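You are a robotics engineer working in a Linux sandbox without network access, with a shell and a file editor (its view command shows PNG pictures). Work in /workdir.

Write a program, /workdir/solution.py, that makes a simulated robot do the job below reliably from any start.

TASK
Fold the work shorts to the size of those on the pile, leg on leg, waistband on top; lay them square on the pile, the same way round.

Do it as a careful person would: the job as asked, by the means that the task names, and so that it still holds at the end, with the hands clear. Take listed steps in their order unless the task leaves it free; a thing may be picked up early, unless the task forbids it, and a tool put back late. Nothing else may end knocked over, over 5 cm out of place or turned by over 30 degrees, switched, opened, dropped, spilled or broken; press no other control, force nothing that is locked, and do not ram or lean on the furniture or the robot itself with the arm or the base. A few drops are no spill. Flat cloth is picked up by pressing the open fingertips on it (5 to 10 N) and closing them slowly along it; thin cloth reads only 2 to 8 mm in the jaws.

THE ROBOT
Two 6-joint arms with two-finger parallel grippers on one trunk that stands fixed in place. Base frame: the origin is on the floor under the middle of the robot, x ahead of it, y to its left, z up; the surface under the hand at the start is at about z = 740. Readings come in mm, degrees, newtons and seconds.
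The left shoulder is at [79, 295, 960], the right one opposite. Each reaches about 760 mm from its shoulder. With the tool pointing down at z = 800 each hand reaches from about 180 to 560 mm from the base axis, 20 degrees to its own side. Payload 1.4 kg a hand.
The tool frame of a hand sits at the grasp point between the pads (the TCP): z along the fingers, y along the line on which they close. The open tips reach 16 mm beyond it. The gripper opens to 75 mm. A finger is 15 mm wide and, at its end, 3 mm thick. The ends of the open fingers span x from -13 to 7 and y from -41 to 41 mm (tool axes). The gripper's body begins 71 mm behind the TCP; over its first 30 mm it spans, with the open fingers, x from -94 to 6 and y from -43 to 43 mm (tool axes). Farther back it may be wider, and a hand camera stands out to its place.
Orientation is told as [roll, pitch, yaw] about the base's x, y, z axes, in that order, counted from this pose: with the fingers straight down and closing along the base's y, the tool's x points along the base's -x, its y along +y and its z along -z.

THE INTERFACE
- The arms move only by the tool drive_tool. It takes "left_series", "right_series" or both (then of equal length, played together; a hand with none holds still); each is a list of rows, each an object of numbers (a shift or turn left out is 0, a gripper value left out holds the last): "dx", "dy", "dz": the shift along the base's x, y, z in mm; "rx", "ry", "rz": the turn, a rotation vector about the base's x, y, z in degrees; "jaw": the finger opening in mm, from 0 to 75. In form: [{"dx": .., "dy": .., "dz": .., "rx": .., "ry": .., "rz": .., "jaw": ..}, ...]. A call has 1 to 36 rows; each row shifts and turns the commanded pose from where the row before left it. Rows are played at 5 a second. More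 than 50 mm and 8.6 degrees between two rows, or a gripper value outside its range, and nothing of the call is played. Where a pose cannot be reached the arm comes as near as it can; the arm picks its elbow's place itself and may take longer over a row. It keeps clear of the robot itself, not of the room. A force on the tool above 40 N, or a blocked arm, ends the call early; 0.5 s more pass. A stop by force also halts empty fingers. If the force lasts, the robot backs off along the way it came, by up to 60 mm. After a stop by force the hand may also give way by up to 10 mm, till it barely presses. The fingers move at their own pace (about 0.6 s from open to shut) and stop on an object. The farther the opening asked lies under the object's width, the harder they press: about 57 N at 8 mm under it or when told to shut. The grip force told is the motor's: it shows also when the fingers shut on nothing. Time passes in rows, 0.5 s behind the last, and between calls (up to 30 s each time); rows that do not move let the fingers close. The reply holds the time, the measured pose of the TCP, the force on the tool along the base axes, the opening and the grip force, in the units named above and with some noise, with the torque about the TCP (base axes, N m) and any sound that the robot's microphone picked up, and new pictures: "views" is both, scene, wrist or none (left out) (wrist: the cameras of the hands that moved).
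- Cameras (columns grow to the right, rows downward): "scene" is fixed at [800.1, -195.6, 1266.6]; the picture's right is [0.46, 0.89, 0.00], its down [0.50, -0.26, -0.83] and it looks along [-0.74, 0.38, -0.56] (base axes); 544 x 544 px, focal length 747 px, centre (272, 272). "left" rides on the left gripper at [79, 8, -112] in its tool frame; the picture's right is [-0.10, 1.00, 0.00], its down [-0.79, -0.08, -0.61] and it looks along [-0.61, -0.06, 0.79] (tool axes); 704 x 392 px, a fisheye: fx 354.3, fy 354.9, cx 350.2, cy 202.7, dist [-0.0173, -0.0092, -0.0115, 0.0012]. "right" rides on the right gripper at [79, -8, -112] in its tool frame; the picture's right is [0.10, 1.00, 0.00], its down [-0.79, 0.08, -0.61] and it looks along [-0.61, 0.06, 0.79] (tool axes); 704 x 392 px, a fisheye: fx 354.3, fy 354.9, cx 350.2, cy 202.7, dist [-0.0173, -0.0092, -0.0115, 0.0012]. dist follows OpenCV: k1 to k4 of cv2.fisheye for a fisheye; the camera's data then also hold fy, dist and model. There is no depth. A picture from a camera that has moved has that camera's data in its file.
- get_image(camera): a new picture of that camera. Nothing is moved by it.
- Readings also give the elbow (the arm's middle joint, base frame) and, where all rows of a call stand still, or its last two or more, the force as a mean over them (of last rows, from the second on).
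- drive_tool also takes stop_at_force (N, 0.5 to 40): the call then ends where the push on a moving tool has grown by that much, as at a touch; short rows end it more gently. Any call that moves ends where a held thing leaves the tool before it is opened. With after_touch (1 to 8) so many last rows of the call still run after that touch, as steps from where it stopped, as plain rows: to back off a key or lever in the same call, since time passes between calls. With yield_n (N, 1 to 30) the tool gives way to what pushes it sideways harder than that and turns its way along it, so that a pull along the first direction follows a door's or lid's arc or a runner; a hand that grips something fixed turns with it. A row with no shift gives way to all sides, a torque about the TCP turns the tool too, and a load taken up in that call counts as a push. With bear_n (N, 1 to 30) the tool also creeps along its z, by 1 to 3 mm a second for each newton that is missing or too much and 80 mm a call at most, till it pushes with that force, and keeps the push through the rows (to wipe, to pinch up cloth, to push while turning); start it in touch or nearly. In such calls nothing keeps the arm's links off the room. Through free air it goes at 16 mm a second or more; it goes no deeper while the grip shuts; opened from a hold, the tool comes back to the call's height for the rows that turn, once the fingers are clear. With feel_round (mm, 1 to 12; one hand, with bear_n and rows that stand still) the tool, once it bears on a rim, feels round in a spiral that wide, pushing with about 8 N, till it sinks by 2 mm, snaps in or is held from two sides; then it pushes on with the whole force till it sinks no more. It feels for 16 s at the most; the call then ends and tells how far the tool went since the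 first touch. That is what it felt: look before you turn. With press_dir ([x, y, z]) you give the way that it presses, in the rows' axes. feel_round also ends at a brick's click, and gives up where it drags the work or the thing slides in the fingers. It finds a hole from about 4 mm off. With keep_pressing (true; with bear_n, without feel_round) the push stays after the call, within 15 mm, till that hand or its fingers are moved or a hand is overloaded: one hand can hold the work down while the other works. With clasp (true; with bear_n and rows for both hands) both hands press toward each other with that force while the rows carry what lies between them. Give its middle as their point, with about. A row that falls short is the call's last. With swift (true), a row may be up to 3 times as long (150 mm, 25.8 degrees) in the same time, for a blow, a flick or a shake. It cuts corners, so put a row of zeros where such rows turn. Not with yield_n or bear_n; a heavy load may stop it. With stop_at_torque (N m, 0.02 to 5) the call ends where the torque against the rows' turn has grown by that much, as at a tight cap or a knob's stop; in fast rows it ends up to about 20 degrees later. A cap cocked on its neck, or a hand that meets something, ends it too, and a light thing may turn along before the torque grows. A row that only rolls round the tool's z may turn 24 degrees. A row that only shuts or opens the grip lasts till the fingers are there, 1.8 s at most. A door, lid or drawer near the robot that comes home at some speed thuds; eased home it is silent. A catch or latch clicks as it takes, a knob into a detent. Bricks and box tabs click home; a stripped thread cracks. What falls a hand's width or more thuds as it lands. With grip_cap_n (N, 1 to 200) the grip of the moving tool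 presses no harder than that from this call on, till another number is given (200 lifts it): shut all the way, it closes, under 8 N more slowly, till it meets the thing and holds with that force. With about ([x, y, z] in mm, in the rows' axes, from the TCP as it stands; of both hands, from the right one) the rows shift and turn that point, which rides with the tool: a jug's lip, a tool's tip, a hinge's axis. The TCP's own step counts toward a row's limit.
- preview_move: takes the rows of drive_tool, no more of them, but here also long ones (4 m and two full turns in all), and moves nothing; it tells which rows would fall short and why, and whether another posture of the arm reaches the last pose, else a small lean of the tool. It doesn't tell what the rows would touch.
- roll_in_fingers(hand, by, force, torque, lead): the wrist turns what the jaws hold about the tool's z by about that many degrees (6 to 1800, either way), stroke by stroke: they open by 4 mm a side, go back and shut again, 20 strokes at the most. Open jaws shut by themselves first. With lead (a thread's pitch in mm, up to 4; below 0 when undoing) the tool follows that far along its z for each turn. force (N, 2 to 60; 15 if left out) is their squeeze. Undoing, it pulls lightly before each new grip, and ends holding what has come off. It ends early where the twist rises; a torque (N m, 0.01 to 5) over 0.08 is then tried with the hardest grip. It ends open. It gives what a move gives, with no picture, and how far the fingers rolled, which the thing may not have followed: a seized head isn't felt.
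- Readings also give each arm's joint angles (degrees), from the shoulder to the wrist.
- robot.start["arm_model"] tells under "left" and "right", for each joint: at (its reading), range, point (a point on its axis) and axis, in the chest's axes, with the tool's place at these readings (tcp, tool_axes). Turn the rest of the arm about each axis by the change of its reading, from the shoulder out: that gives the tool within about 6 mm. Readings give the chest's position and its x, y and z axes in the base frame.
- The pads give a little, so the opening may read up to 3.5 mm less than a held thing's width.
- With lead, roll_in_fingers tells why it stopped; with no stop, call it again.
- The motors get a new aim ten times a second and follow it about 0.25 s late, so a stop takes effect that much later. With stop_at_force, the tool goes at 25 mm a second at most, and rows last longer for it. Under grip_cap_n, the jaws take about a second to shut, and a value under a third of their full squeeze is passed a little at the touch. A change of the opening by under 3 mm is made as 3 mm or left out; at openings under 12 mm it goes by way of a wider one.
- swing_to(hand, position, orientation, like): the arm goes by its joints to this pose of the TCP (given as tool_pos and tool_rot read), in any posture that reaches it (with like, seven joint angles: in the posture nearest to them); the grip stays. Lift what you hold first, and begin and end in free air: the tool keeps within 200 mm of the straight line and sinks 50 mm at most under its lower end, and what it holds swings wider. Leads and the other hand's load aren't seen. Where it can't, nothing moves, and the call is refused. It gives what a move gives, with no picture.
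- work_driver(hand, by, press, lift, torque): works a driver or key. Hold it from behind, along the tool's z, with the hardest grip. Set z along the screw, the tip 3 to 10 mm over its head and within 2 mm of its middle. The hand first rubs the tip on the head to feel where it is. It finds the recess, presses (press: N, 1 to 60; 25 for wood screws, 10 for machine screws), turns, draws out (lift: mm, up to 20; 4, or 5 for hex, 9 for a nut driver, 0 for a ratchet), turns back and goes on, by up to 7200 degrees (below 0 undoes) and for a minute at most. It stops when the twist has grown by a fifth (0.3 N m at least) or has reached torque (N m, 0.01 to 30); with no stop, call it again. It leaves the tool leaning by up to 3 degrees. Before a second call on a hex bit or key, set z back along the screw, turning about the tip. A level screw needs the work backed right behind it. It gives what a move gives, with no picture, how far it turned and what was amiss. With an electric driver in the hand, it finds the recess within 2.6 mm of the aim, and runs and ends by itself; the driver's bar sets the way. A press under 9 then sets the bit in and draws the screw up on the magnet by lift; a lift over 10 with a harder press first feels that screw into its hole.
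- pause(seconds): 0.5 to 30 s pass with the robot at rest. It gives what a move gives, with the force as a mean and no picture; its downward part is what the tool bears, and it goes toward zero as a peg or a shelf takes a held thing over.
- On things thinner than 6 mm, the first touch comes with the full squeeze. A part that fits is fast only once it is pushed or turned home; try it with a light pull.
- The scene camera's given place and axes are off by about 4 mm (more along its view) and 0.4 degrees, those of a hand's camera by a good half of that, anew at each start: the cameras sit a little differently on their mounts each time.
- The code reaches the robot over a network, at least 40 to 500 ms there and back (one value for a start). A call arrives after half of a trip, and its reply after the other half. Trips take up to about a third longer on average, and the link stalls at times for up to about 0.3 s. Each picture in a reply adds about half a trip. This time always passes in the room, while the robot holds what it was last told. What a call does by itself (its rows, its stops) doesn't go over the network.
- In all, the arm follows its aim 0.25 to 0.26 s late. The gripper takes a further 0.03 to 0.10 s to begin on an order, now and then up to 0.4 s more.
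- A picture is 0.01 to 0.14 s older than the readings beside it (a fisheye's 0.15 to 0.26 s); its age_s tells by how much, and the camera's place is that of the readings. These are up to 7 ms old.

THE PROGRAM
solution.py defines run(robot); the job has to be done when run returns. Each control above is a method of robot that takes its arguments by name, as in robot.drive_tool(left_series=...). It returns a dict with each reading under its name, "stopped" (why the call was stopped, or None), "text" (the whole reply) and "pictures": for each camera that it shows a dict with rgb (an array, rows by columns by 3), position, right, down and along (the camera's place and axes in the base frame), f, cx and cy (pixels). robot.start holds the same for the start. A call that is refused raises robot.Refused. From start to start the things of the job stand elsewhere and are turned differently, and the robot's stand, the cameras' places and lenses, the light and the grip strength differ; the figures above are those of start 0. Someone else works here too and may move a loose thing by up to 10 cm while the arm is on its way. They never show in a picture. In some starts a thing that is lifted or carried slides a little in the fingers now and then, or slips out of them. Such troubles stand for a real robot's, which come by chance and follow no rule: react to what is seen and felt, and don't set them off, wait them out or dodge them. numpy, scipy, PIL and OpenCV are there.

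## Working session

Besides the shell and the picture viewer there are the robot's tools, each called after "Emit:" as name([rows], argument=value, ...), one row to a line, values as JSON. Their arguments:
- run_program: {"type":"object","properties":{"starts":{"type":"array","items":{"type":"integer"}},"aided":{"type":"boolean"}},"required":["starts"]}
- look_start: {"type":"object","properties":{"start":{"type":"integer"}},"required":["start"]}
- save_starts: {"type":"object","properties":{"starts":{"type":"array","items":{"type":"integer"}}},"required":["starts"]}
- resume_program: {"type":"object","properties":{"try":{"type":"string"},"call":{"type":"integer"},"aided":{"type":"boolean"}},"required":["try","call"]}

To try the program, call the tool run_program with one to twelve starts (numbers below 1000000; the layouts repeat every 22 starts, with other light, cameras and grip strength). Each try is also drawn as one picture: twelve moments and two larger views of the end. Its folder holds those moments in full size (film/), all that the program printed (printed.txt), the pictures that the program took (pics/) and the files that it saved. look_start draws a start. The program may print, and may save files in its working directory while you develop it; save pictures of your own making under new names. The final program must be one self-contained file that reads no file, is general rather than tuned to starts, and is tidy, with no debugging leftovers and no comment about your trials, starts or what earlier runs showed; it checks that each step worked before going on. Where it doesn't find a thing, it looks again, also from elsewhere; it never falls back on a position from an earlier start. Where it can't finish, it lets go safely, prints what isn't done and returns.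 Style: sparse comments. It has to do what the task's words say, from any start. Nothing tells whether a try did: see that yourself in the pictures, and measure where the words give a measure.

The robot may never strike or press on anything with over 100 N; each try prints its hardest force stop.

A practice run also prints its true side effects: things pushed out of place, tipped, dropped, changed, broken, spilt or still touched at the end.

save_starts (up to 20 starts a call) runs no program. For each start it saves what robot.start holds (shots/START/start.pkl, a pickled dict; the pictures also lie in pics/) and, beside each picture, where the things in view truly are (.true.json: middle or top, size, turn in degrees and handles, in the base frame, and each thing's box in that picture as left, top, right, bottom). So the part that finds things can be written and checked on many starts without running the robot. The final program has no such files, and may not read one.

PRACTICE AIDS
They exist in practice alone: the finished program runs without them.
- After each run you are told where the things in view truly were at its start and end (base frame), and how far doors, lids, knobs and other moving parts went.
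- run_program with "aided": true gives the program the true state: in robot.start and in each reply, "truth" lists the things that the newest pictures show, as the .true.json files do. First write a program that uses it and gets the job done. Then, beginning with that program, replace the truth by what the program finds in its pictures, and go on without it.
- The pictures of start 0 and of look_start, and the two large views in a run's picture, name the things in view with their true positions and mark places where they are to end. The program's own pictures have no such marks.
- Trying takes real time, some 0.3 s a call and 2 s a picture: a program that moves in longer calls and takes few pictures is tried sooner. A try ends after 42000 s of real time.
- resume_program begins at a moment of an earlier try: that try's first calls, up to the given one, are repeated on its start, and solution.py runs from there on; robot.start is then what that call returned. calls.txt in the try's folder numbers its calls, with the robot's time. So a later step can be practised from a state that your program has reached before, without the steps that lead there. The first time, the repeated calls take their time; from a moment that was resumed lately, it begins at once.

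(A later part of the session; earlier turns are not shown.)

```bash
cd /workdir && ls && ls runs && cat mk.sh && cat src/a_head.py src/b_arm.py
```

```text
devlib.py
exp.py
geo.py
kin.py
mk.sh
mont.py
off.py
pics
runs
sheet.py
shots
solution.py
src
start0
t1.py
t2.py
t3.py
t4.py
t5.py
t6.py
t7.py
t8.py
t9.py
tmp
003_start0
004_start0
005_start0
005_start6
006_start0
006_start12
006_start22
006_start6
007_start0
007_start11
007_start2
007_start9
008_start0
008_start1
009_start0
009_start2
009_start5
009_start7
009_start8
009_start9
cat src/[a-e]_*.py src/dev.py exp.py > solution.py; date
"""Folds the work shorts leg on leg, then across, and lays them on the pile."""
import cv2
import numpy as np
from scipy import ndimage
from scipy.optimize import least_squares, minimize
from scipy.spatial import cKDTree
from scipy.spatial.transform import Rotation

HANDS = ("left", "right")
TABLE = 740.0
TIP = 16.0
DOWN = np.diag([-1.0, 1.0, -1.0])
UP = np.array([0.0, 0.0, 1.0])


class Trouble(Exception):
    pass


def turn(vector):
    return cv2.Rodrigues(np.radians(np.asarray(vector, float)))[0]


def turn_vector(matrix):
    return np.degrees(Rotation.from_matrix(matrix).as_rotvec())


def aim(yaw=0.0, lean=0.0, roll=0.0):
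    """Tool axes: fingers leaning out toward yaw; the tips stay level unless rolled."""
    return turn([0, 0, yaw]) @ turn([roll, 0, 0]) @ turn([0, -lean, 0]) @ DOWN


def spin(angle):
    return turn([0, 0, angle])[:2, :2]


def heading(vector):
    return np.degrees(np.arctan2(vector[1], vector[0]))


def wrap(angle):
    return (angle + 180) % 360 - 180


class Arm:
    """Kinematics of one arm; places are those of the point between the fingertips."""

    JOINTS = [0, 1, 3, 4, 5, 6]
    SQUARE = np.array([0.0, 0.0, 90.0, 90.0, 90.0, 0.0])
    STIFFNESS = np.radians([80.0, 80.0, 80.0, 10.0, 10.0, 10.0])
    DEAD_BAND = np.array([0.35, 0.65, 0.85, 0.6, 0.6, 0.6])

    def __init__(self, hand, start):
        model = start["arm_model"][hand]
        origin, axes = np.array(start["chest position"]), np.array(start["chest axes"])
        self.hand = hand
        self.limits = np.array(model["range"])[self.JOINTS].T + [[2], [-2]]
        self.zero = np.array(model["at"])[self.JOINTS]
        self.points = origin + np.array(model["point"])[self.JOINTS] @ axes
        self.axes = np.array(model["axis"])[self.JOINTS] @ axes
        self.axes /= np.linalg.norm(self.axes, axis=1, keepdims=True)
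        self.tool = Rotation.from_matrix((np.array(model["tool_axes"]) @ axes).T).as_matrix()
        self.tip = origin + np.array(model["tcp"]) @ axes + TIP * self.tool[:, 2]
        self.tip, self.tool, self.points, self.axes = self.links(self.SQUARE)
        self.zero = self.SQUARE
        self.base = self.points[0, :2]
        self.offsets = np.zeros(6)
        self.read(start)
        self.reset()

    def read(self, reply):
        self.q = np.array(reply[self.hand + "_joint angles"])[self.JOINTS]
        axes = Rotation.from_euler("xyz", reply[self.hand + "_tool_rot"], degrees=True).as_matrix() @ DOWN
        self.reading = reply[self.hand + "_tool_pos"] + TIP * axes[:, 2], axes
        self.width = reply[self.hand + "_width"]

    def reset(self):
        self.goal, self.command, self.lead = self.q.copy(), self.q.copy(), np.zeros(6)
        self.push = np.zeros(3)

    def links(self, q):
        rot, shift, points, axes = np.eye(3), np.zeros(3), [], []
        for point, axis, angle in zip(self.points, self.axes, q - self.zero):
            points.append(rot @ point + shift)
            axes.append(rot @ axis)
            step = turn(axis * angle)
            shift = shift + rot @ (point - step @ point)
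            rot = rot @ step
        return rot @ self.tip + shift, rot @ self.tool, np.array(points), np.array(axes)

    def chain(self, q):
        tip, tool, points, axes = self.links(q)
        return tip, tool, np.vstack([np.cross(axes, tip - points).T, axes.T])

    def true_chain(self, q):
        return self.chain(q + self.offsets)

    def pose(self):
        return self.true_chain(self.q)[:2]

    def aimed(self):
        return self.true_chain(self.goal)[:2]

    def solve(self, place, axes, spare=0.0):
        """Joint readings that give this pose with so many degrees and mm to spare, or None."""
        shoulder, elbow, wrist = self.points[1:4]
        cross = np.r_[self.points[5, :2], self.points[4, 2]]
        target = place + axes @ self.tool.T @ (cross - self.tip)
        out = target[:2] - self.base
        pitch, side, twist = Rotation.from_matrix(turn([0, 0, -heading(out)]) @ axes @ self.tool.T).as_euler("YXZ", True)
        span = np.array([self.base[0] + np.linalg.norm(out), self.base[1], target[2]])
        span += turn([0, pitch, 0]) @ (wrist - cross) - shoulder
        (a, upper), (b, fore), (c, line) = [(np.hypot(v[0], v[2]), heading(v[[2, 0]]))
                                            for v in (elbow - shoulder, wrist - elbow, span)]
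        if not 60 < c < a + b - 1 - 2 * spare:
            return None
        lift = line - np.degrees(np.arccos((a * a + c * c - b * b) / (2 * a * c))) - upper
        bend = line + np.degrees(np.arccos((b * b + c * c - a * a) / (2 * b * c))) - fore
        q = self.SQUARE - self.offsets + [heading(out) * self.axes[0, 2], lift, bend - lift, pitch - bend,
                                          side * self.axes[4, 0], twist * self.axes[5, 2]]
        return q if np.all((q > self.limits[0] + spare) & (q < self.limits[1] - spare)) else None

    def clearance(self, place, axes, width):
        """Room between the hand and the robot's beam, the arm's foot or the table."""
        half = width / 2
        balls = np.array([[84, 0, -144, 26], [-42, 0, -178, 42]] + [
            [x, side * y, z, r] for side in (1, -1)
            for x, y, z, r in ([-5, 30 + 0.45 * half, -85, 20], [-78, 35 + 0.7 * half, -90, 14], [-4, half, -12, 18])])
        centres = place + balls[:, :3] @ axes.T
        beam = np.linalg.norm(np.maximum(np.abs(centres - [0, 0, 829]) - [160, 440, 39], 0), axis=1)
        foot = np.linalg.norm(centres[:, :2] - self.base, axis=1) - np.where(centres[:, 2] > 850, 85, 0)
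        table = np.where(balls[:, 2] < -50, centres[:, 2] - TABLE + 8, np.inf)
        return np.min(np.min([beam, foot, table], axis=0) - balls[:, 3])

    def pose_like(self, place, yaw, lean, roll=0.0, width=0.0, yaw_cost=1.0, rise=0.0):
        """The reachable pose at this place that is nearest to the given yaw and lean."""
        place = np.asarray(place, float)
        choices = [(y, l) for y in np.arange(-60, 61, 4.0) for l in np.arange(-40, 71, 2.0) - lean]
        for more_yaw, more_lean in sorted(choices, key=lambda c: np.hypot(yaw_cost * c[0], c[1])):
            axes = aim(yaw + more_yaw, lean + more_lean, roll)
            if all(self.clearance(p, axes, width) > 8 and self.solve(p, axes, 5) is not None
                   for p in (place, place + rise * UP)):
                return place, axes
        raise Trouble(f"the {self.hand} hand cannot reach {np.round(place)}")

    def joints_for(self, place, axes):
        q = self.solve(np.asarray(place, float), axes)
        if q is None:
            raise Trouble(f"the {self.hand} hand cannot reach {np.round(place)}")
        return q

    def row_to(self, q, push):
        """The row that takes the joints to q, led through their friction and pushing with a force."""
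        if np.any(q != self.goal):
            self.lead = np.clip(self.lead + 3 * (q - self.goal), -self.DEAD_BAND, self.DEAD_BAND)
        command = q + self.lead + self.chain(q)[2][:3].T @ push / 1000 / self.STIFFNESS
        (p0, r0, _), (p1, r1, _) = self.chain(self.command), self.chain(command)
        self.goal, self.command, self.push = q, command, push
        return np.r_[p1 - TIP * r1[:, 2] - p0 + TIP * r0[:, 2], turn_vector(r1 @ r0.T)]


class Body:
    def __init__(self, robot):
        self.robot = robot
        self.arms = {hand: Arm(hand, robot.start) for hand in HANDS}
        self.reply = robot.start

    def drive(self, series, **options):
        self.reply = self.robot.drive_tool(**{hand + "_series": rows for hand, rows in series.items()}, **options)
        for arm in self.arms.values():
            arm.read(self.reply)
        done = not self.reply["stopped"] and "out of reach" not in self.reply["text"]
        if not done:
            for hand in series:
                self.arms[hand].reset()
        return done

    def play(self, paths, push=None, jaw=None, views="none", rest=0):
        """Plays joint paths of equal length; tells whether they ran to their end."""
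        count = len(next(iter(paths.values())))
        if any(self.arms[hand].true_chain(q)[0][2] < TABLE - 12 for hand, path in paths.items() for q in path):
            raise Trouble("a planned move would run into the table")
        steps = {}
        for hand, path in paths.items():
            arm = self.arms[hand]
            forces = np.linspace(arm.push, (push or {}).get(hand, arm.push), count + 1)[1:]
            steps[hand] = np.array([arm.row_to(q, force) for q, force in zip(path, forces)])
        sizes = [np.maximum(np.linalg.norm(s[:, :3], axis=1) / 49, np.linalg.norm(s[:, 3:], axis=1) / 8.5)
                 for s in steps.values()]
        parts = np.maximum(np.ceil(np.max(sizes, axis=0)), 1).astype(int)
        series = {}
        for hand, rows in steps.items():
            rows = np.vstack([np.repeat(rows / parts[:, None], parts, axis=0), np.zeros((rest, 6))])
            series[hand] = [dict(zip(("dx", "dy", "dz", "rx", "ry", "rz"), row)) for row in rows.tolist()]
            if jaw and hand in jaw:
                series[hand][0]["jaw"] = jaw[hand]
        total = parts.sum() + rest
        return all(self.drive({hand: rows[i:i + 36] for hand, rows in series.items()},
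                              views=views if i + 36 >= total else "none") for i in range(0, total, 36))

    def move(self, *stages, step=25.0, **options):
        """Straight moves through stages, each a dict of hand: (place, axes)."""
        hands = [hand for hand in HANDS if any(hand in stage for stage in stages)]
        paths = {hand: [] for hand in hands}
        last = {hand: self.arms[hand].aimed() for hand in hands}
        for stage in stages:
            goal = {**last, **stage}
            legs = {h: (goal[h][0] - last[h][0], turn_vector(goal[h][1] @ last[h][1].T)) for h in hands}
            count = int(max(max(np.linalg.norm(d) / step, np.linalg.norm(r) / 6.5) for d, r in legs.values())) + 1
            for hand, (shift, rotation) in legs.items():
                for s in np.arange(1, count + 1) / count:
                    place, axes = last[hand][0] + s * shift, turn(s * rotation) @ last[hand][1]
                    paths[hand].append(self.arms[hand].joints_for(place, axes))
                last[hand] = place, axes
        return self.play(paths, **options)

    def swing(self, goals, **options):
        """A move by the joints, for free air."""
        ends = {hand: self.arms[hand].joints_for(*pose) for hand, pose in goals.items()}
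        count = 1
        for hand, end in ends.items():
            arm = self.arms[hand]
            poses = [arm.chain(q) for q in np.linspace(arm.goal, end, 5)]
            for a, b in zip(poses, poses[1:]):
                size = max(np.linalg.norm(b[0] - a[0]) / 42, np.linalg.norm(turn_vector(b[1] @ a[1].T)) / 7.5)
                count = max(count, int(4 * size) + 1)
        return self.play({h: np.linspace(self.arms[h].goal, end, count + 1)[1:] for h, end in ends.items()}, **options)

    def settle(self, hands, within=3.0, **options):
        """Leads joints that friction has left short of their goal the rest of the way."""
        arms = [self.arms[hand] for hand in hands]
        if all(np.linalg.norm(arm.pose()[0] - arm.aimed()[0]) < within for arm in arms):
            return True
        for arm in arms:
            short = arm.goal - arm.q
            wanted = np.where(short * arm.lead > 0, arm.lead + short, 0.8 * np.sign(short) * arm.DEAD_BAND)
            arm.lead = np.where(np.abs(short) > 0.2, wanted, arm.lead)
        return self.play({arm.hand: [arm.goal] for arm in arms}, **options)

    def jaws(self, widths, **options):
        return self.drive({hand: [{"jaw": float(w)} for w in series] for hand, series in widths.items()}, **options)
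```

```bash
cd /workdir && cat src/c_vision.py src/d_shape.py
```

```text
class Shot:
    """A picture with its camera; a hand's camera is kept relative to the tool."""

    def __init__(self, picture, arm=None):
        self.rgb, self.lens, self.arm = picture["rgb"], picture, arm
        self.axes = Rotation.from_matrix(np.array([picture["right"], picture["down"], picture["along"]]).T).as_matrix()
        self.place = np.array(picture["position"], float)
        if arm:
            tip, tool = arm.reading
            self.q = arm.q.copy()
            self.mount = tool.T @ (self.place - tip), tool.T @ self.axes
            self.place, self.axes = self.expected()
        red, green, blue = np.moveaxis(cv2.GaussianBlur(self.rgb.astype(np.float32), (0, 0), 0.8), -1, 0)
        hue = (blue - red) / (blue + red + 25)
        self.cloth = (hue > 0.13) & (green > red + 3)
        self.wood = (hue < -0.25) & (red > green + 8)
        self.hue = hue

    def expected(self):
        tip, tool = self.arm.links(self.q + self.arm.offsets)[:2]
        return tip + tool @ self.mount[0], tool @ self.mount[1]

    def bent(self, angle):
        return angle * np.polyval(np.r_[self.lens["dist"][::-1], 1], angle ** 2)

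    def pixels(self, points):
        lens, local = self.lens, (points - self.place) @ self.axes
        if "dist" in lens:
            radius = np.hypot(local[..., 0], local[..., 1]) + 1e-9
            angle = np.arctan2(radius, local[..., 2])
            scale = np.where(angle < 1.02, self.bent(angle), 9) / radius
        else:
            scale = 1 / np.maximum(local[..., 2], 1)
        return local[..., :2] * scale[..., None] * [lens["f"], lens.get("fy", lens["f"])] + [lens["cx"], lens["cy"]] - 0.5

    def from_above(self, layer, grid, height):
        maps = self.pixels(np.dstack([grid, np.full(grid.shape[:2], height)])).astype(np.float32)
        return cv2.remap(layer.astype(np.float32), np.clip(maps, -9, 2000), None, cv2.INTER_LINEAR)

    def find_marks(self):
        """Grain marks of the table, as rays in the camera's axes."""
        rise = self.place[2] - TABLE
        cell = np.clip(1.2 * rise / self.lens["f"], 0.6, 1.3)
        side = np.arange(-1, 1, cell / min(2.6 * rise, 750)) * min(2.6 * rise, 750)
        grid = np.dstack(np.meshgrid(side, side, indexing="ij")) + self.place[:2]
        wood = self.from_above(ndimage.binary_closing(self.wood, iterations=2), grid, TABLE) > 0.99
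        wood = cv2.erode(wood.astype(np.float32), np.ones((7, 7)))
        self.rays, self.looks = np.zeros((0, 3)), np.zeros((0, 128), np.float32)
        if wood.sum() < 900:
            return
        x, y, w, h = cv2.boundingRect(wood.astype(np.uint8))
        grid, wood = grid[y:y + h, x:x + w], wood[y:y + h, x:x + w]
        shade = np.log(self.from_above(self.rgb[..., :2].mean(axis=2), grid, TABLE) + 10)
        grain = (shade - cv2.GaussianBlur(shade * wood, (0, 0), 14 / cell) / (cv2.GaussianBlur(wood, (0, 0), 14 / cell) + 1e-6)) * wood
        grain = np.clip(128 + 500 * grain, 0, 255).astype(np.uint8)
        keys, looks = cv2.SIFT_create(1500, contrastThreshold=0.02).detectAndCompute(grain, cv2.erode(wood, np.ones((9, 9))).astype(np.uint8))
        if keys:
            spots = np.array([key.pt[::-1] for key in keys]) * cell + grid[0, 0]
            rays = (np.c_[spots, np.full(len(spots), TABLE)] - self.place) @ self.axes
            self.rays, self.looks = rays / np.linalg.norm(rays, axis=1, keepdims=True), looks


def on_table(rays, place, axes, height=TABLE):
    rays = rays @ axes.T
    return place + rays * ((height - place[2]) / np.minimum(rays[:, 2:], -0.02))


def shared_marks(a, b):
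    if min(len(a.rays), len(b.rays)) < 8:
        return None
    spots_a, spots_b = (on_table(s.rays, s.place, s.axes)[:, :2] for s in (a, b))
    unlike = (a.looks ** 2).sum(1)[:, None] + (b.looks ** 2).sum(1) - 2 * a.looks @ b.looks.T
    best = unlike.argmin(axis=1)
    two = np.partition(unlike, 1, axis=1)[:, :2]
    i = np.flatnonzero((two[:, 0] < 0.72 * two[:, 1]) & (np.linalg.norm(spots_a - spots_b[best], axis=1) < 200))
    i = i[np.unique(np.round(spots_b[best[i]]), axis=0, return_index=True)[1]]
    if len(i) < 8:
        return None
    _, agree = cv2.estimateAffine2D(spots_a[i], spots_b[best[i]], ransacReprojThreshold=6.0)
    i = i[agree.ravel() > 0]
    if len(i) < 8:
        return None
    i = i[::len(i) // 40 + 1]
    return a.rays[i], b.rays[best[i]]


def mark_terms(shot, rays):
    """Where the rays meet the table, how that changes with the camera's pose, and a pixel's size there."""
    spots = on_table(rays, shot.place, shot.axes)
    reach = spots - shot.place
    slide = np.zeros((len(rays), 2, 3))
    slide[:, :, :2], slide[:, :, 2] = np.eye(2), -reach[:, :2] / reach[:, 2:]
    change = np.concatenate([slide, np.radians(np.cross(reach[:, None], slide))], axis=2)
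    return spots[:, :2], change, (reach ** 2).sum(axis=1) / -reach[:, 2] / shot.lens["f"]


def adjust(shots, links, leeway):
    """Fits these shots' poses and their arms' joint offsets, so that shared marks coincide."""
    arms = list({shot.arm.hand: shot.arm for shot in shots if shot.arm}.values())
    column = {id(thing): slice(6 * i, 6 * i + 6) for i, thing in enumerate(shots + arms)}
    told = {id(shot): (shot.place, shot.axes) for shot in shots}
    before = {id(arm): arm.offsets for arm in arms}
    size = 6 * len(column)
    for scale in (60, 20, 6, 2, 1, 1):
        normal, pull = np.zeros((size, size)), np.zeros(size)

        def add(miss, *parts):
            parts = [(column[id(thing)], jac) for thing, jac in parts if id(thing) in column]
            for i, first in parts:
                pull[i] += first.T @ miss
                for j, second in parts:
                    normal[i, j] += first.T @ second

        for a, b, rays_a, rays_b in links:
            (spots_a, jac_a, pixel_a), (spots_b, jac_b, pixel_b) = mark_terms(a, rays_a), mark_terms(b, rays_b)
            weight = 1 / np.hypot(np.hypot(pixel_a, pixel_b), np.linalg.norm(spots_a - spots_b, axis=1) / scale)
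            weight = 1.5 * np.repeat(weight, 2)[:, None]
            add((spots_a - spots_b).ravel() * weight[:, 0], (a, jac_a.reshape(-1, 6) * weight), (b, -jac_b.reshape(-1, 6) * weight))
        trust = np.diag([1 / 3, 1 / 3, 1 / 3, 2.5, 2.5, 2.5])
        for shot in shots:
            place, axes = shot.expected() if shot.arm else told[id(shot)]
            parts = [(shot, trust)]
            if shot.arm:
                _, _, points, joints = shot.arm.links(shot.q + shot.arm.offsets)
                parts.append((shot.arm, -trust @ np.vstack([np.radians(np.cross(joints, place - points).T), joints.T])))
            add(trust @ np.r_[shot.place - place, turn_vector(shot.axes @ axes.T)], *parts)
        for arm in arms:
            add((arm.offsets - before[id(arm)]) / leeway, (arm, np.diag(1 / leeway)))
        step = -np.linalg.solve(normal, pull)
        for shot in shots:
            change = step[column[id(shot)]]
            shot.place, shot.axes = shot.place + change[:3], turn(change[3:]) @ shot.axes
        for arm in arms:
            arm.offsets = arm.offsets + step[column[id(arm)]]


class Eyes:
    """Ties all pictures, and with them both arms, to the grain of the table."""

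    def __init__(self, body):
        self.body, self.anchors = body, []

    def shots(self, reply=None):
        shots = [Shot(picture, self.body.arms.get(name)) for name, picture in (reply or self.body.reply)["pictures"].items()]
        for shot in shots:
            shot.find_marks()
        return shots

    def calibrate(self, shots):
        pairs = [(a, b, shared_marks(a, b)) for i, a in enumerate(shots) for b in shots[:i]]
        links = [(a, b, *marks) for a, b, marks in pairs if marks]
        adjust(shots, links, np.array([1.0, 2.0, 2.5, 4.0, 2.0, 2.0]))
        self.anchors = [shot for shot in shots if sum(len(link[2]) for link in links if shot in link[:2]) > 40]
        self.rest = {hand: arm.offsets for hand, arm in self.body.arms.items()}

    def locate(self, shot):
        pairs = [(other, shared_marks(shot, other)) for other in self.anchors]
        links = [(shot, other, *marks) for other, marks in pairs if marks]
        shot.marks = sum(len(link[2]) for link in links)
        if shot.arm:
            shot.arm.offsets = self.rest[shot.arm.hand]
        adjust([shot], links, np.array([0.6, 0.8, 1.0, 1.0, 1.0, 1.0]))
        return shot


CELL = 2.0
GRID = np.dstack(np.meshgrid(np.arange(60, 950, CELL), np.arange(-950, 700, CELL), indexing="ij"))


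def cloth_map(shots, height=TABLE + 4):
    """For each cell of the table, how blue it looks, and whether it was seen at all."""
    votes, total = np.zeros(GRID.shape[:2]), np.zeros(GRID.shape[:2])
    for shot in shots:
        clear = cv2.morphologyEx((shot.cloth | shot.wood).astype(np.uint8), cv2.MORPH_CLOSE, np.ones((7, 7)))
        clear = cv2.erode(cv2.morphologyEx(clear, cv2.MORPH_OPEN, np.ones((9, 9))), np.ones((5, 5)))
        layers = shot.from_above(np.dstack([clear * np.clip((shot.hue + 0.08) / 0.3, -1, 1), clear]), GRID, height)
        rise = shot.place[2] - height
        far = ((GRID - shot.place[:2]) ** 2).sum(axis=2) + rise ** 2
        weight = (rise ** 2 / far) ** 3 * (shot.lens["f"] / max(rise, 250)) ** 2
        votes += weight * layers[..., 0]
        total += weight * layers[..., 1]
    seen = total > 0.004
    return np.where(seen, votes / np.maximum(total, 1e-9), 0), seen


def patches(blue, seen):
    """Each piece of cloth, largest first: its cells, and the seen points of its outline."""
    mask = (blue > 0).astype(np.uint8)
    cores, count = ndimage.label(cv2.distanceTransform(mask, cv2.DIST_L2, 5) > 35 / CELL)
    if not count:
        return []
    away, nearest = ndimage.distance_transform_edt(cores == 0, return_indices=True)
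    owner = cores[tuple(nearest)] * mask * (away < 70 / CELL)
    bare = seen & (blue <= 0)
    found = []
    for label in range(1, count + 1):
        piece = owner == label
        rim = (piece & ndimage.binary_dilation(bare)) | (bare & ndimage.binary_dilation(piece))
        found.append((GRID[piece], GRID[rim]))
    return sorted(found, key=lambda piece: -len(piece[0]))


class Frame:
    """Axes on the table: u runs toward the waistband, v to its left."""

    def __init__(self, origin, yaw):
        self.origin, self.yaw = np.array(origin, float), float(yaw)

    def world(self, points):
        return self.origin + np.asarray(points, float) @ spin(self.yaw).T

    def local(self, points):
        return (np.asarray(points, float)[..., :2] - self.origin) @ spin(self.yaw)

    def at(self, u, v, height=0.0):
        return np.r_[self.world([u, v]), TABLE + height]


class Shorts:
    """The shorts lying open; the frame starts midway between the hems."""

    def __init__(self, cells, rim):
        centre, tree, few = cells.mean(axis=0), cKDTree(rim), rim[::4]

        def lopsided(x):
            frame = Frame(centre + spin(x[0]) @ [0, x[1]], x[0])
            return tree.query(frame.world(frame.local(few) * [1, -1]))[0]

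        yaw = min(np.arange(-90, 90, 3.0), key=lambda a: np.minimum(lopsided([a, 0]), 30).mean())
        best = minimize(lambda x: np.log1p((lopsided(x) / 3) ** 2).mean(), [yaw, 0], method="Nelder-Mead",
                        options={"initial_simplex": [[yaw, 0], [yaw + 2, 0], [yaw, 6]], "xatol": 0.05}).x
        frame = Frame(centre + spin(best[0]) @ [0, best[1]], best[0])
        u, v = frame.local(cells).T
        if u[np.abs(v) < 10].mean() < 0:
            frame.yaw = wrap(frame.yaw + 180)
        u, v = frame.local(rim).T
        hem = np.median(u[(u < u.min() + 25) & (np.abs(v) > 60)])
        middle = u[np.abs(v) < 5] - hem
        self.frame = Frame(frame.world([hem, 0]), frame.yaw)
        self.rim = self.frame.local(rim)
        self.length = np.median(u[(u > u.max() - 30) & (np.abs(v) < 120)]) - hem
        self.crotch = middle.min() if len(middle) else np.nan
        self.even = np.mean(lopsided(best) < 8)

    def half_width(self, u):
        near = np.abs(self.rim[np.abs(self.rim[:, 0] - u) < 6, 1])
        return np.median(near[near > near.max() - 25])
```

```bash
cd /workdir && cat src/e_job.py src/dev.py exp.py sheet.py off.py
```

```text
class Job:
    def __init__(self, robot):
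        self.body = Body(robot)
        self.arms = self.body.arms
        self.eyes = Eyes(self.body)

    def survey(self):
        shots = self.eyes.shots()
        for number, (place, angles) in enumerate(SURVEY):
            self.body.swing({"left": (place, aim(*angles)),
                             "right": (np.multiply(place, [1, -1, 1]), aim(*np.multiply(angles, [-1, 1, -1])))},
                            views="both" if number == 1 else "wrist", rest=1)
            shots += self.eyes.shots()
        self.eyes.calibrate(shots)
        return shots

    def look(self):
        return [self.eyes.locate(shot) for shot in self.eyes.shots()]

    def pinch(self, poses, width, force=8.0, rows=6):
        body = self.body
        body.move({hand: (place + 10 * UP, axes) for hand, (place, axes) in poses.items()}, step=15)
        body.settle(poses)
        body.move(poses, step=4, push={hand: -force * UP for hand in poses}, views="wrist")
        body.jaws({hand: np.r_[np.linspace(width, 14, rows)[1:], 0, 0] for hand in poses}, views="wrist")


SURVEY = [((520, 200, 935), (-20, 20, 0)), ((300, 450, 960), (-5, -8, 0)), ((310, 230, 960), (-95, 0, 0))]


import time, pickle, os, re, builtins
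np.set_printoptions(precision=1,suppress=True,linewidth=200)
def print(*a,**k):
    with open('out.txt','a') as f: builtins.print(*a,file=f)
def which(): return int(re.search(r'start(\d+)',os.getcwd())[1])
DEV=dict(n=0,t0=time.time(),log=[],truth=None,pile=None,call=0)
def dev_keep(r,body=None):
    if r.get('pictures'):
        pickle.dump(dict(body.reply if body else {},**r),open(f"rep{DEV['call']:03d}.pkl",'wb'))
    for t in r.get('truth') or []:
        if t.get('name')=='work shorts': DEV['truth']=t; print('   T',np.int32(t['own_corners']).tolist(),'neck',np.int32(t['neck']),'top',t['top_z'],'open',t['lies_open'])
        elif t['centre'][2]>756: DEV['pile']=t
_drive=Body.drive; _init=Body.__init__
def dev_init(s,robot):
    _init(s,robot); dev_keep(robot.start)
def dev_drive(s,series,**o):
    st={h:(s.arms[h].goal.copy(),s.arms[h].command.copy(),s.arms[h].push.copy()) for h in HANDS}
    ok=_drive(s,series,**o); r=s.reply; DEV['call']+=1
    print(f"#{DEV['call']} t {r['t']} real {time.time()-DEV['t0']:.0f} rows {len(next(iter(series.values())))}",(r['stopped'] or '')[:150])
    for h in series:
        a=s.arms[h]; p,R=a.pose(); g,G,_=a.true_chain(st[h][0])
        print(f"    {h[0]} {p} err{p-g}{turn_vector(R@G.T)} F{r[h+'_contact_force']} w{r[h+'_width']} g{r[h+'_finger_force']}")
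    for l in r['text'].split('\n'):
        if 'reach' in l or 'sound' in l or 'heard' in l: print('    !!',l[:220])
    DEV['log'].append(dict({k:v for k,v in r.items() if k!='pictures'},st=st,series=series,o=o)); pickle.dump(DEV['log'],open('log.pkl','wb'))
    dev_keep(r)
    return ok
Body.drive=dev_drive; Body.__init__=dev_init
def lower_frame(sh,T0):
    def pts(T): return np.array([T['own_corners'][1][:2],T['own_corners'][2][:2],T['neck'][:2]])
    a=pts(T0); b=pts(DEV['truth'])
    F0=Frame([T0['own_corners'][0][0],T0['neck'][1]],0)
    A=F0.local(a); B=sh.frame.world(F0.local(b))
    ca,cb=A.mean(0),B.mean(0); M=(A-ca).T@(B-cb); yaw=np.degrees(np.arctan2(M[0,1]-M[1,0],M[0,0]+M[1,1]))
    return Frame(cb-spin(yaw)@ca,yaw)
def run(robot):
    j=Job(robot); b=j.body; A=j.arms; k=which(); T0=DEV['truth']
    P=dict(w=50,uH=50,uW=400,yawH=50,apex=.95,endH=-45)
    P.update({2:{},7:dict(w=40,uW=430),8:dict(yawH=80,endH=-60,uW=370),5:dict(w=60,apex=.8,endH=-20),0:{},9:{}}[k])
    shots=j.survey()
    sh=Shorts(*patches(*cloth_map(shots))[0]); F=sh.frame
    print(F.origin,F.yaw,sh.length,sh.crotch,sh.even,[sh.half_width(u) for u in (20,100,200,300,400,450)])
    w=P['w']; grasp={}; inner={}
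    for h,u,yaw,lean in (('right',P['uH'],P['yawH'],20),('left',P['uW'],-10,20)):
        for du in range(0,60,5):
            try: grasp[h]=A[h].pose_like(F.at(u+du,sh.half_width(u+du)-w/2*max(np.cos(np.radians(yaw)),.6)-12,2),yaw,lean,width=w,rise=45); break
            except Trouble: pass
        p,R=grasp[h]; inner[h]=F.local(p-R[:,1]*w/2); print(h,p,heading(R[:,1])-90,np.degrees(np.arccos(-R[2,2])),inner[h])
    b.swing({'left':(grasp['left'][0]+120*UP,grasp['left'][1]),'right':((330,0,900),aim(45,20))},jaw={h:w for h in HANDS})
    b.swing({h:(p+45*UP,R) for h,(p,R) in grasp.items()},views='wrist',rest=1)
    print([s.marks for s in j.look()])
    j.pinch(grasp,w)
    G=Frame([200,130+(P['uW']-400)*.8],0)
    def stage(G,s,z,oH,oW,dz=0):
        return {h:A[h].pose_like(G.at(inner[h][0],s*inner[h][1],z*inner[h][1]+dz),*o) for h,o in (('right',oH),('left',oW))}
    b.move({h:(p+25*UP,R) for h,(p,R) in grasp.items()},step=10,push={h:0*UP for h in HANDS})
    b.move(stage(G,.72,.62,(60,40),(-10,25)),step=20,views='both')
    G=lower_frame(sh,T0); print('lower',G.origin,G.yaw)
    b.move(stage(G,.35,.87*P['apex'],(35,35),(-15,28)),stage(G,0,P['apex'],(15,35),(-20,30)),step=20,views='both')
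    G=lower_frame(sh,T0); print('lower',G.origin,G.yaw)
    b.move(stage(G,-.4,.72,(0,20),(-25,33)),stage(G,-.75,.35,(P['endH']*.7,10),(-28,35)),step=20,views='both')
    G=lower_frame(sh,T0); print('lower',G.origin,G.yaw)
    end=stage(G,-1,0,(P['endH'],10),(-30,35),18)
    b.move(end,step=15,views='both')
    G=lower_frame(sh,T0); print('lower',G.origin,G.yaw)
    b.jaws({h:[25,50] for h in HANDS},views='wrist')
    b.move({h:(p+[0,-15,60],R) for h,(p,R) in end.items()} if 0 else {h:A[h].pose_like(p+[0,-15,70],heading(R[:,1])-90,20) for h,(p,R) in end.items()},step=15)
    b.swing({'left':((480,200,960),aim(-50,15)),'right':((310,-150,960),aim(70,0))},jaw={h:75 for h in HANDS},views='both',rest=1)
import sys,glob,cv2,numpy as np,os
ds=sys.argv[1].split(','); pats=sys.argv[2:] or ['0[1-9]*','00[1-9]*']
Hh=int(os.environ.get('H',200)); W=int(os.environ.get('W',1850))
rows=[]
for d in ds:
    n,s=d.split(':'); d=sorted(glob.glob(f'runs/{int(n):03d}_*start{s}' if n else f'runs/*start{s}'))[-1]
    fs=sorted(set(f for p in pats for f in glob.glob(f'{d}/pics/{p}.png')))
    rows.append([])
    for f in fs:
        im=cv2.imread(f); im=cv2.resize(im,(im.shape[1]*Hh//im.shape[0],Hh),interpolation=cv2.INTER_AREA)
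        if 'scene' not in f: im=im[::-1,::-1].copy()
        cv2.putText(im,s+' '+os.path.basename(f)[:-4],(5,15),0,.5,(0,255,255),1)
        if sum(i.shape[1] for i in rows[-1])+im.shape[1]>W: rows.append([])
        rows[-1].append(im)
rows=[np.hstack(r) for r in rows if r]; w=max(r.shape[1] for r in rows)
cv2.imwrite(os.environ.get('O','tmp/a.png'),np.vstack([np.pad(r,((0,0),(0,w-r.shape[1]),(0,0))) for r in rows]))
import pickle,glob,sys,time,os
exec(''.join(open(f).read() for f in sorted(glob.glob('src/[a-d]_*.py'))))
np.set_printoptions(precision=1,suppress=True,linewidth=200)
class Fake: pass
def load(d,n): return pickle.load(open(f'{d}/rep{n:03d}.pkl','rb'))
def setup(d,ns):
    r=Fake(); r.start=load(d,0); b=Body(r); e=Eyes(b); shots=[]
    for n in ns: shots+=get(e,d,n)
    e.calibrate(shots); return b,e,shots
def get(e,d,n):
    r=load(d,n)
    for a in e.body.arms.values(): a.read(r)
    return e.shots(r)
def px(P): return np.int32(np.round(np.stack([(GRID[0,-1,1]-np.array(P)[...,1])/CELL,(GRID[-1,0,0]-np.array(P)[...,0])/CELL],-1)))
```

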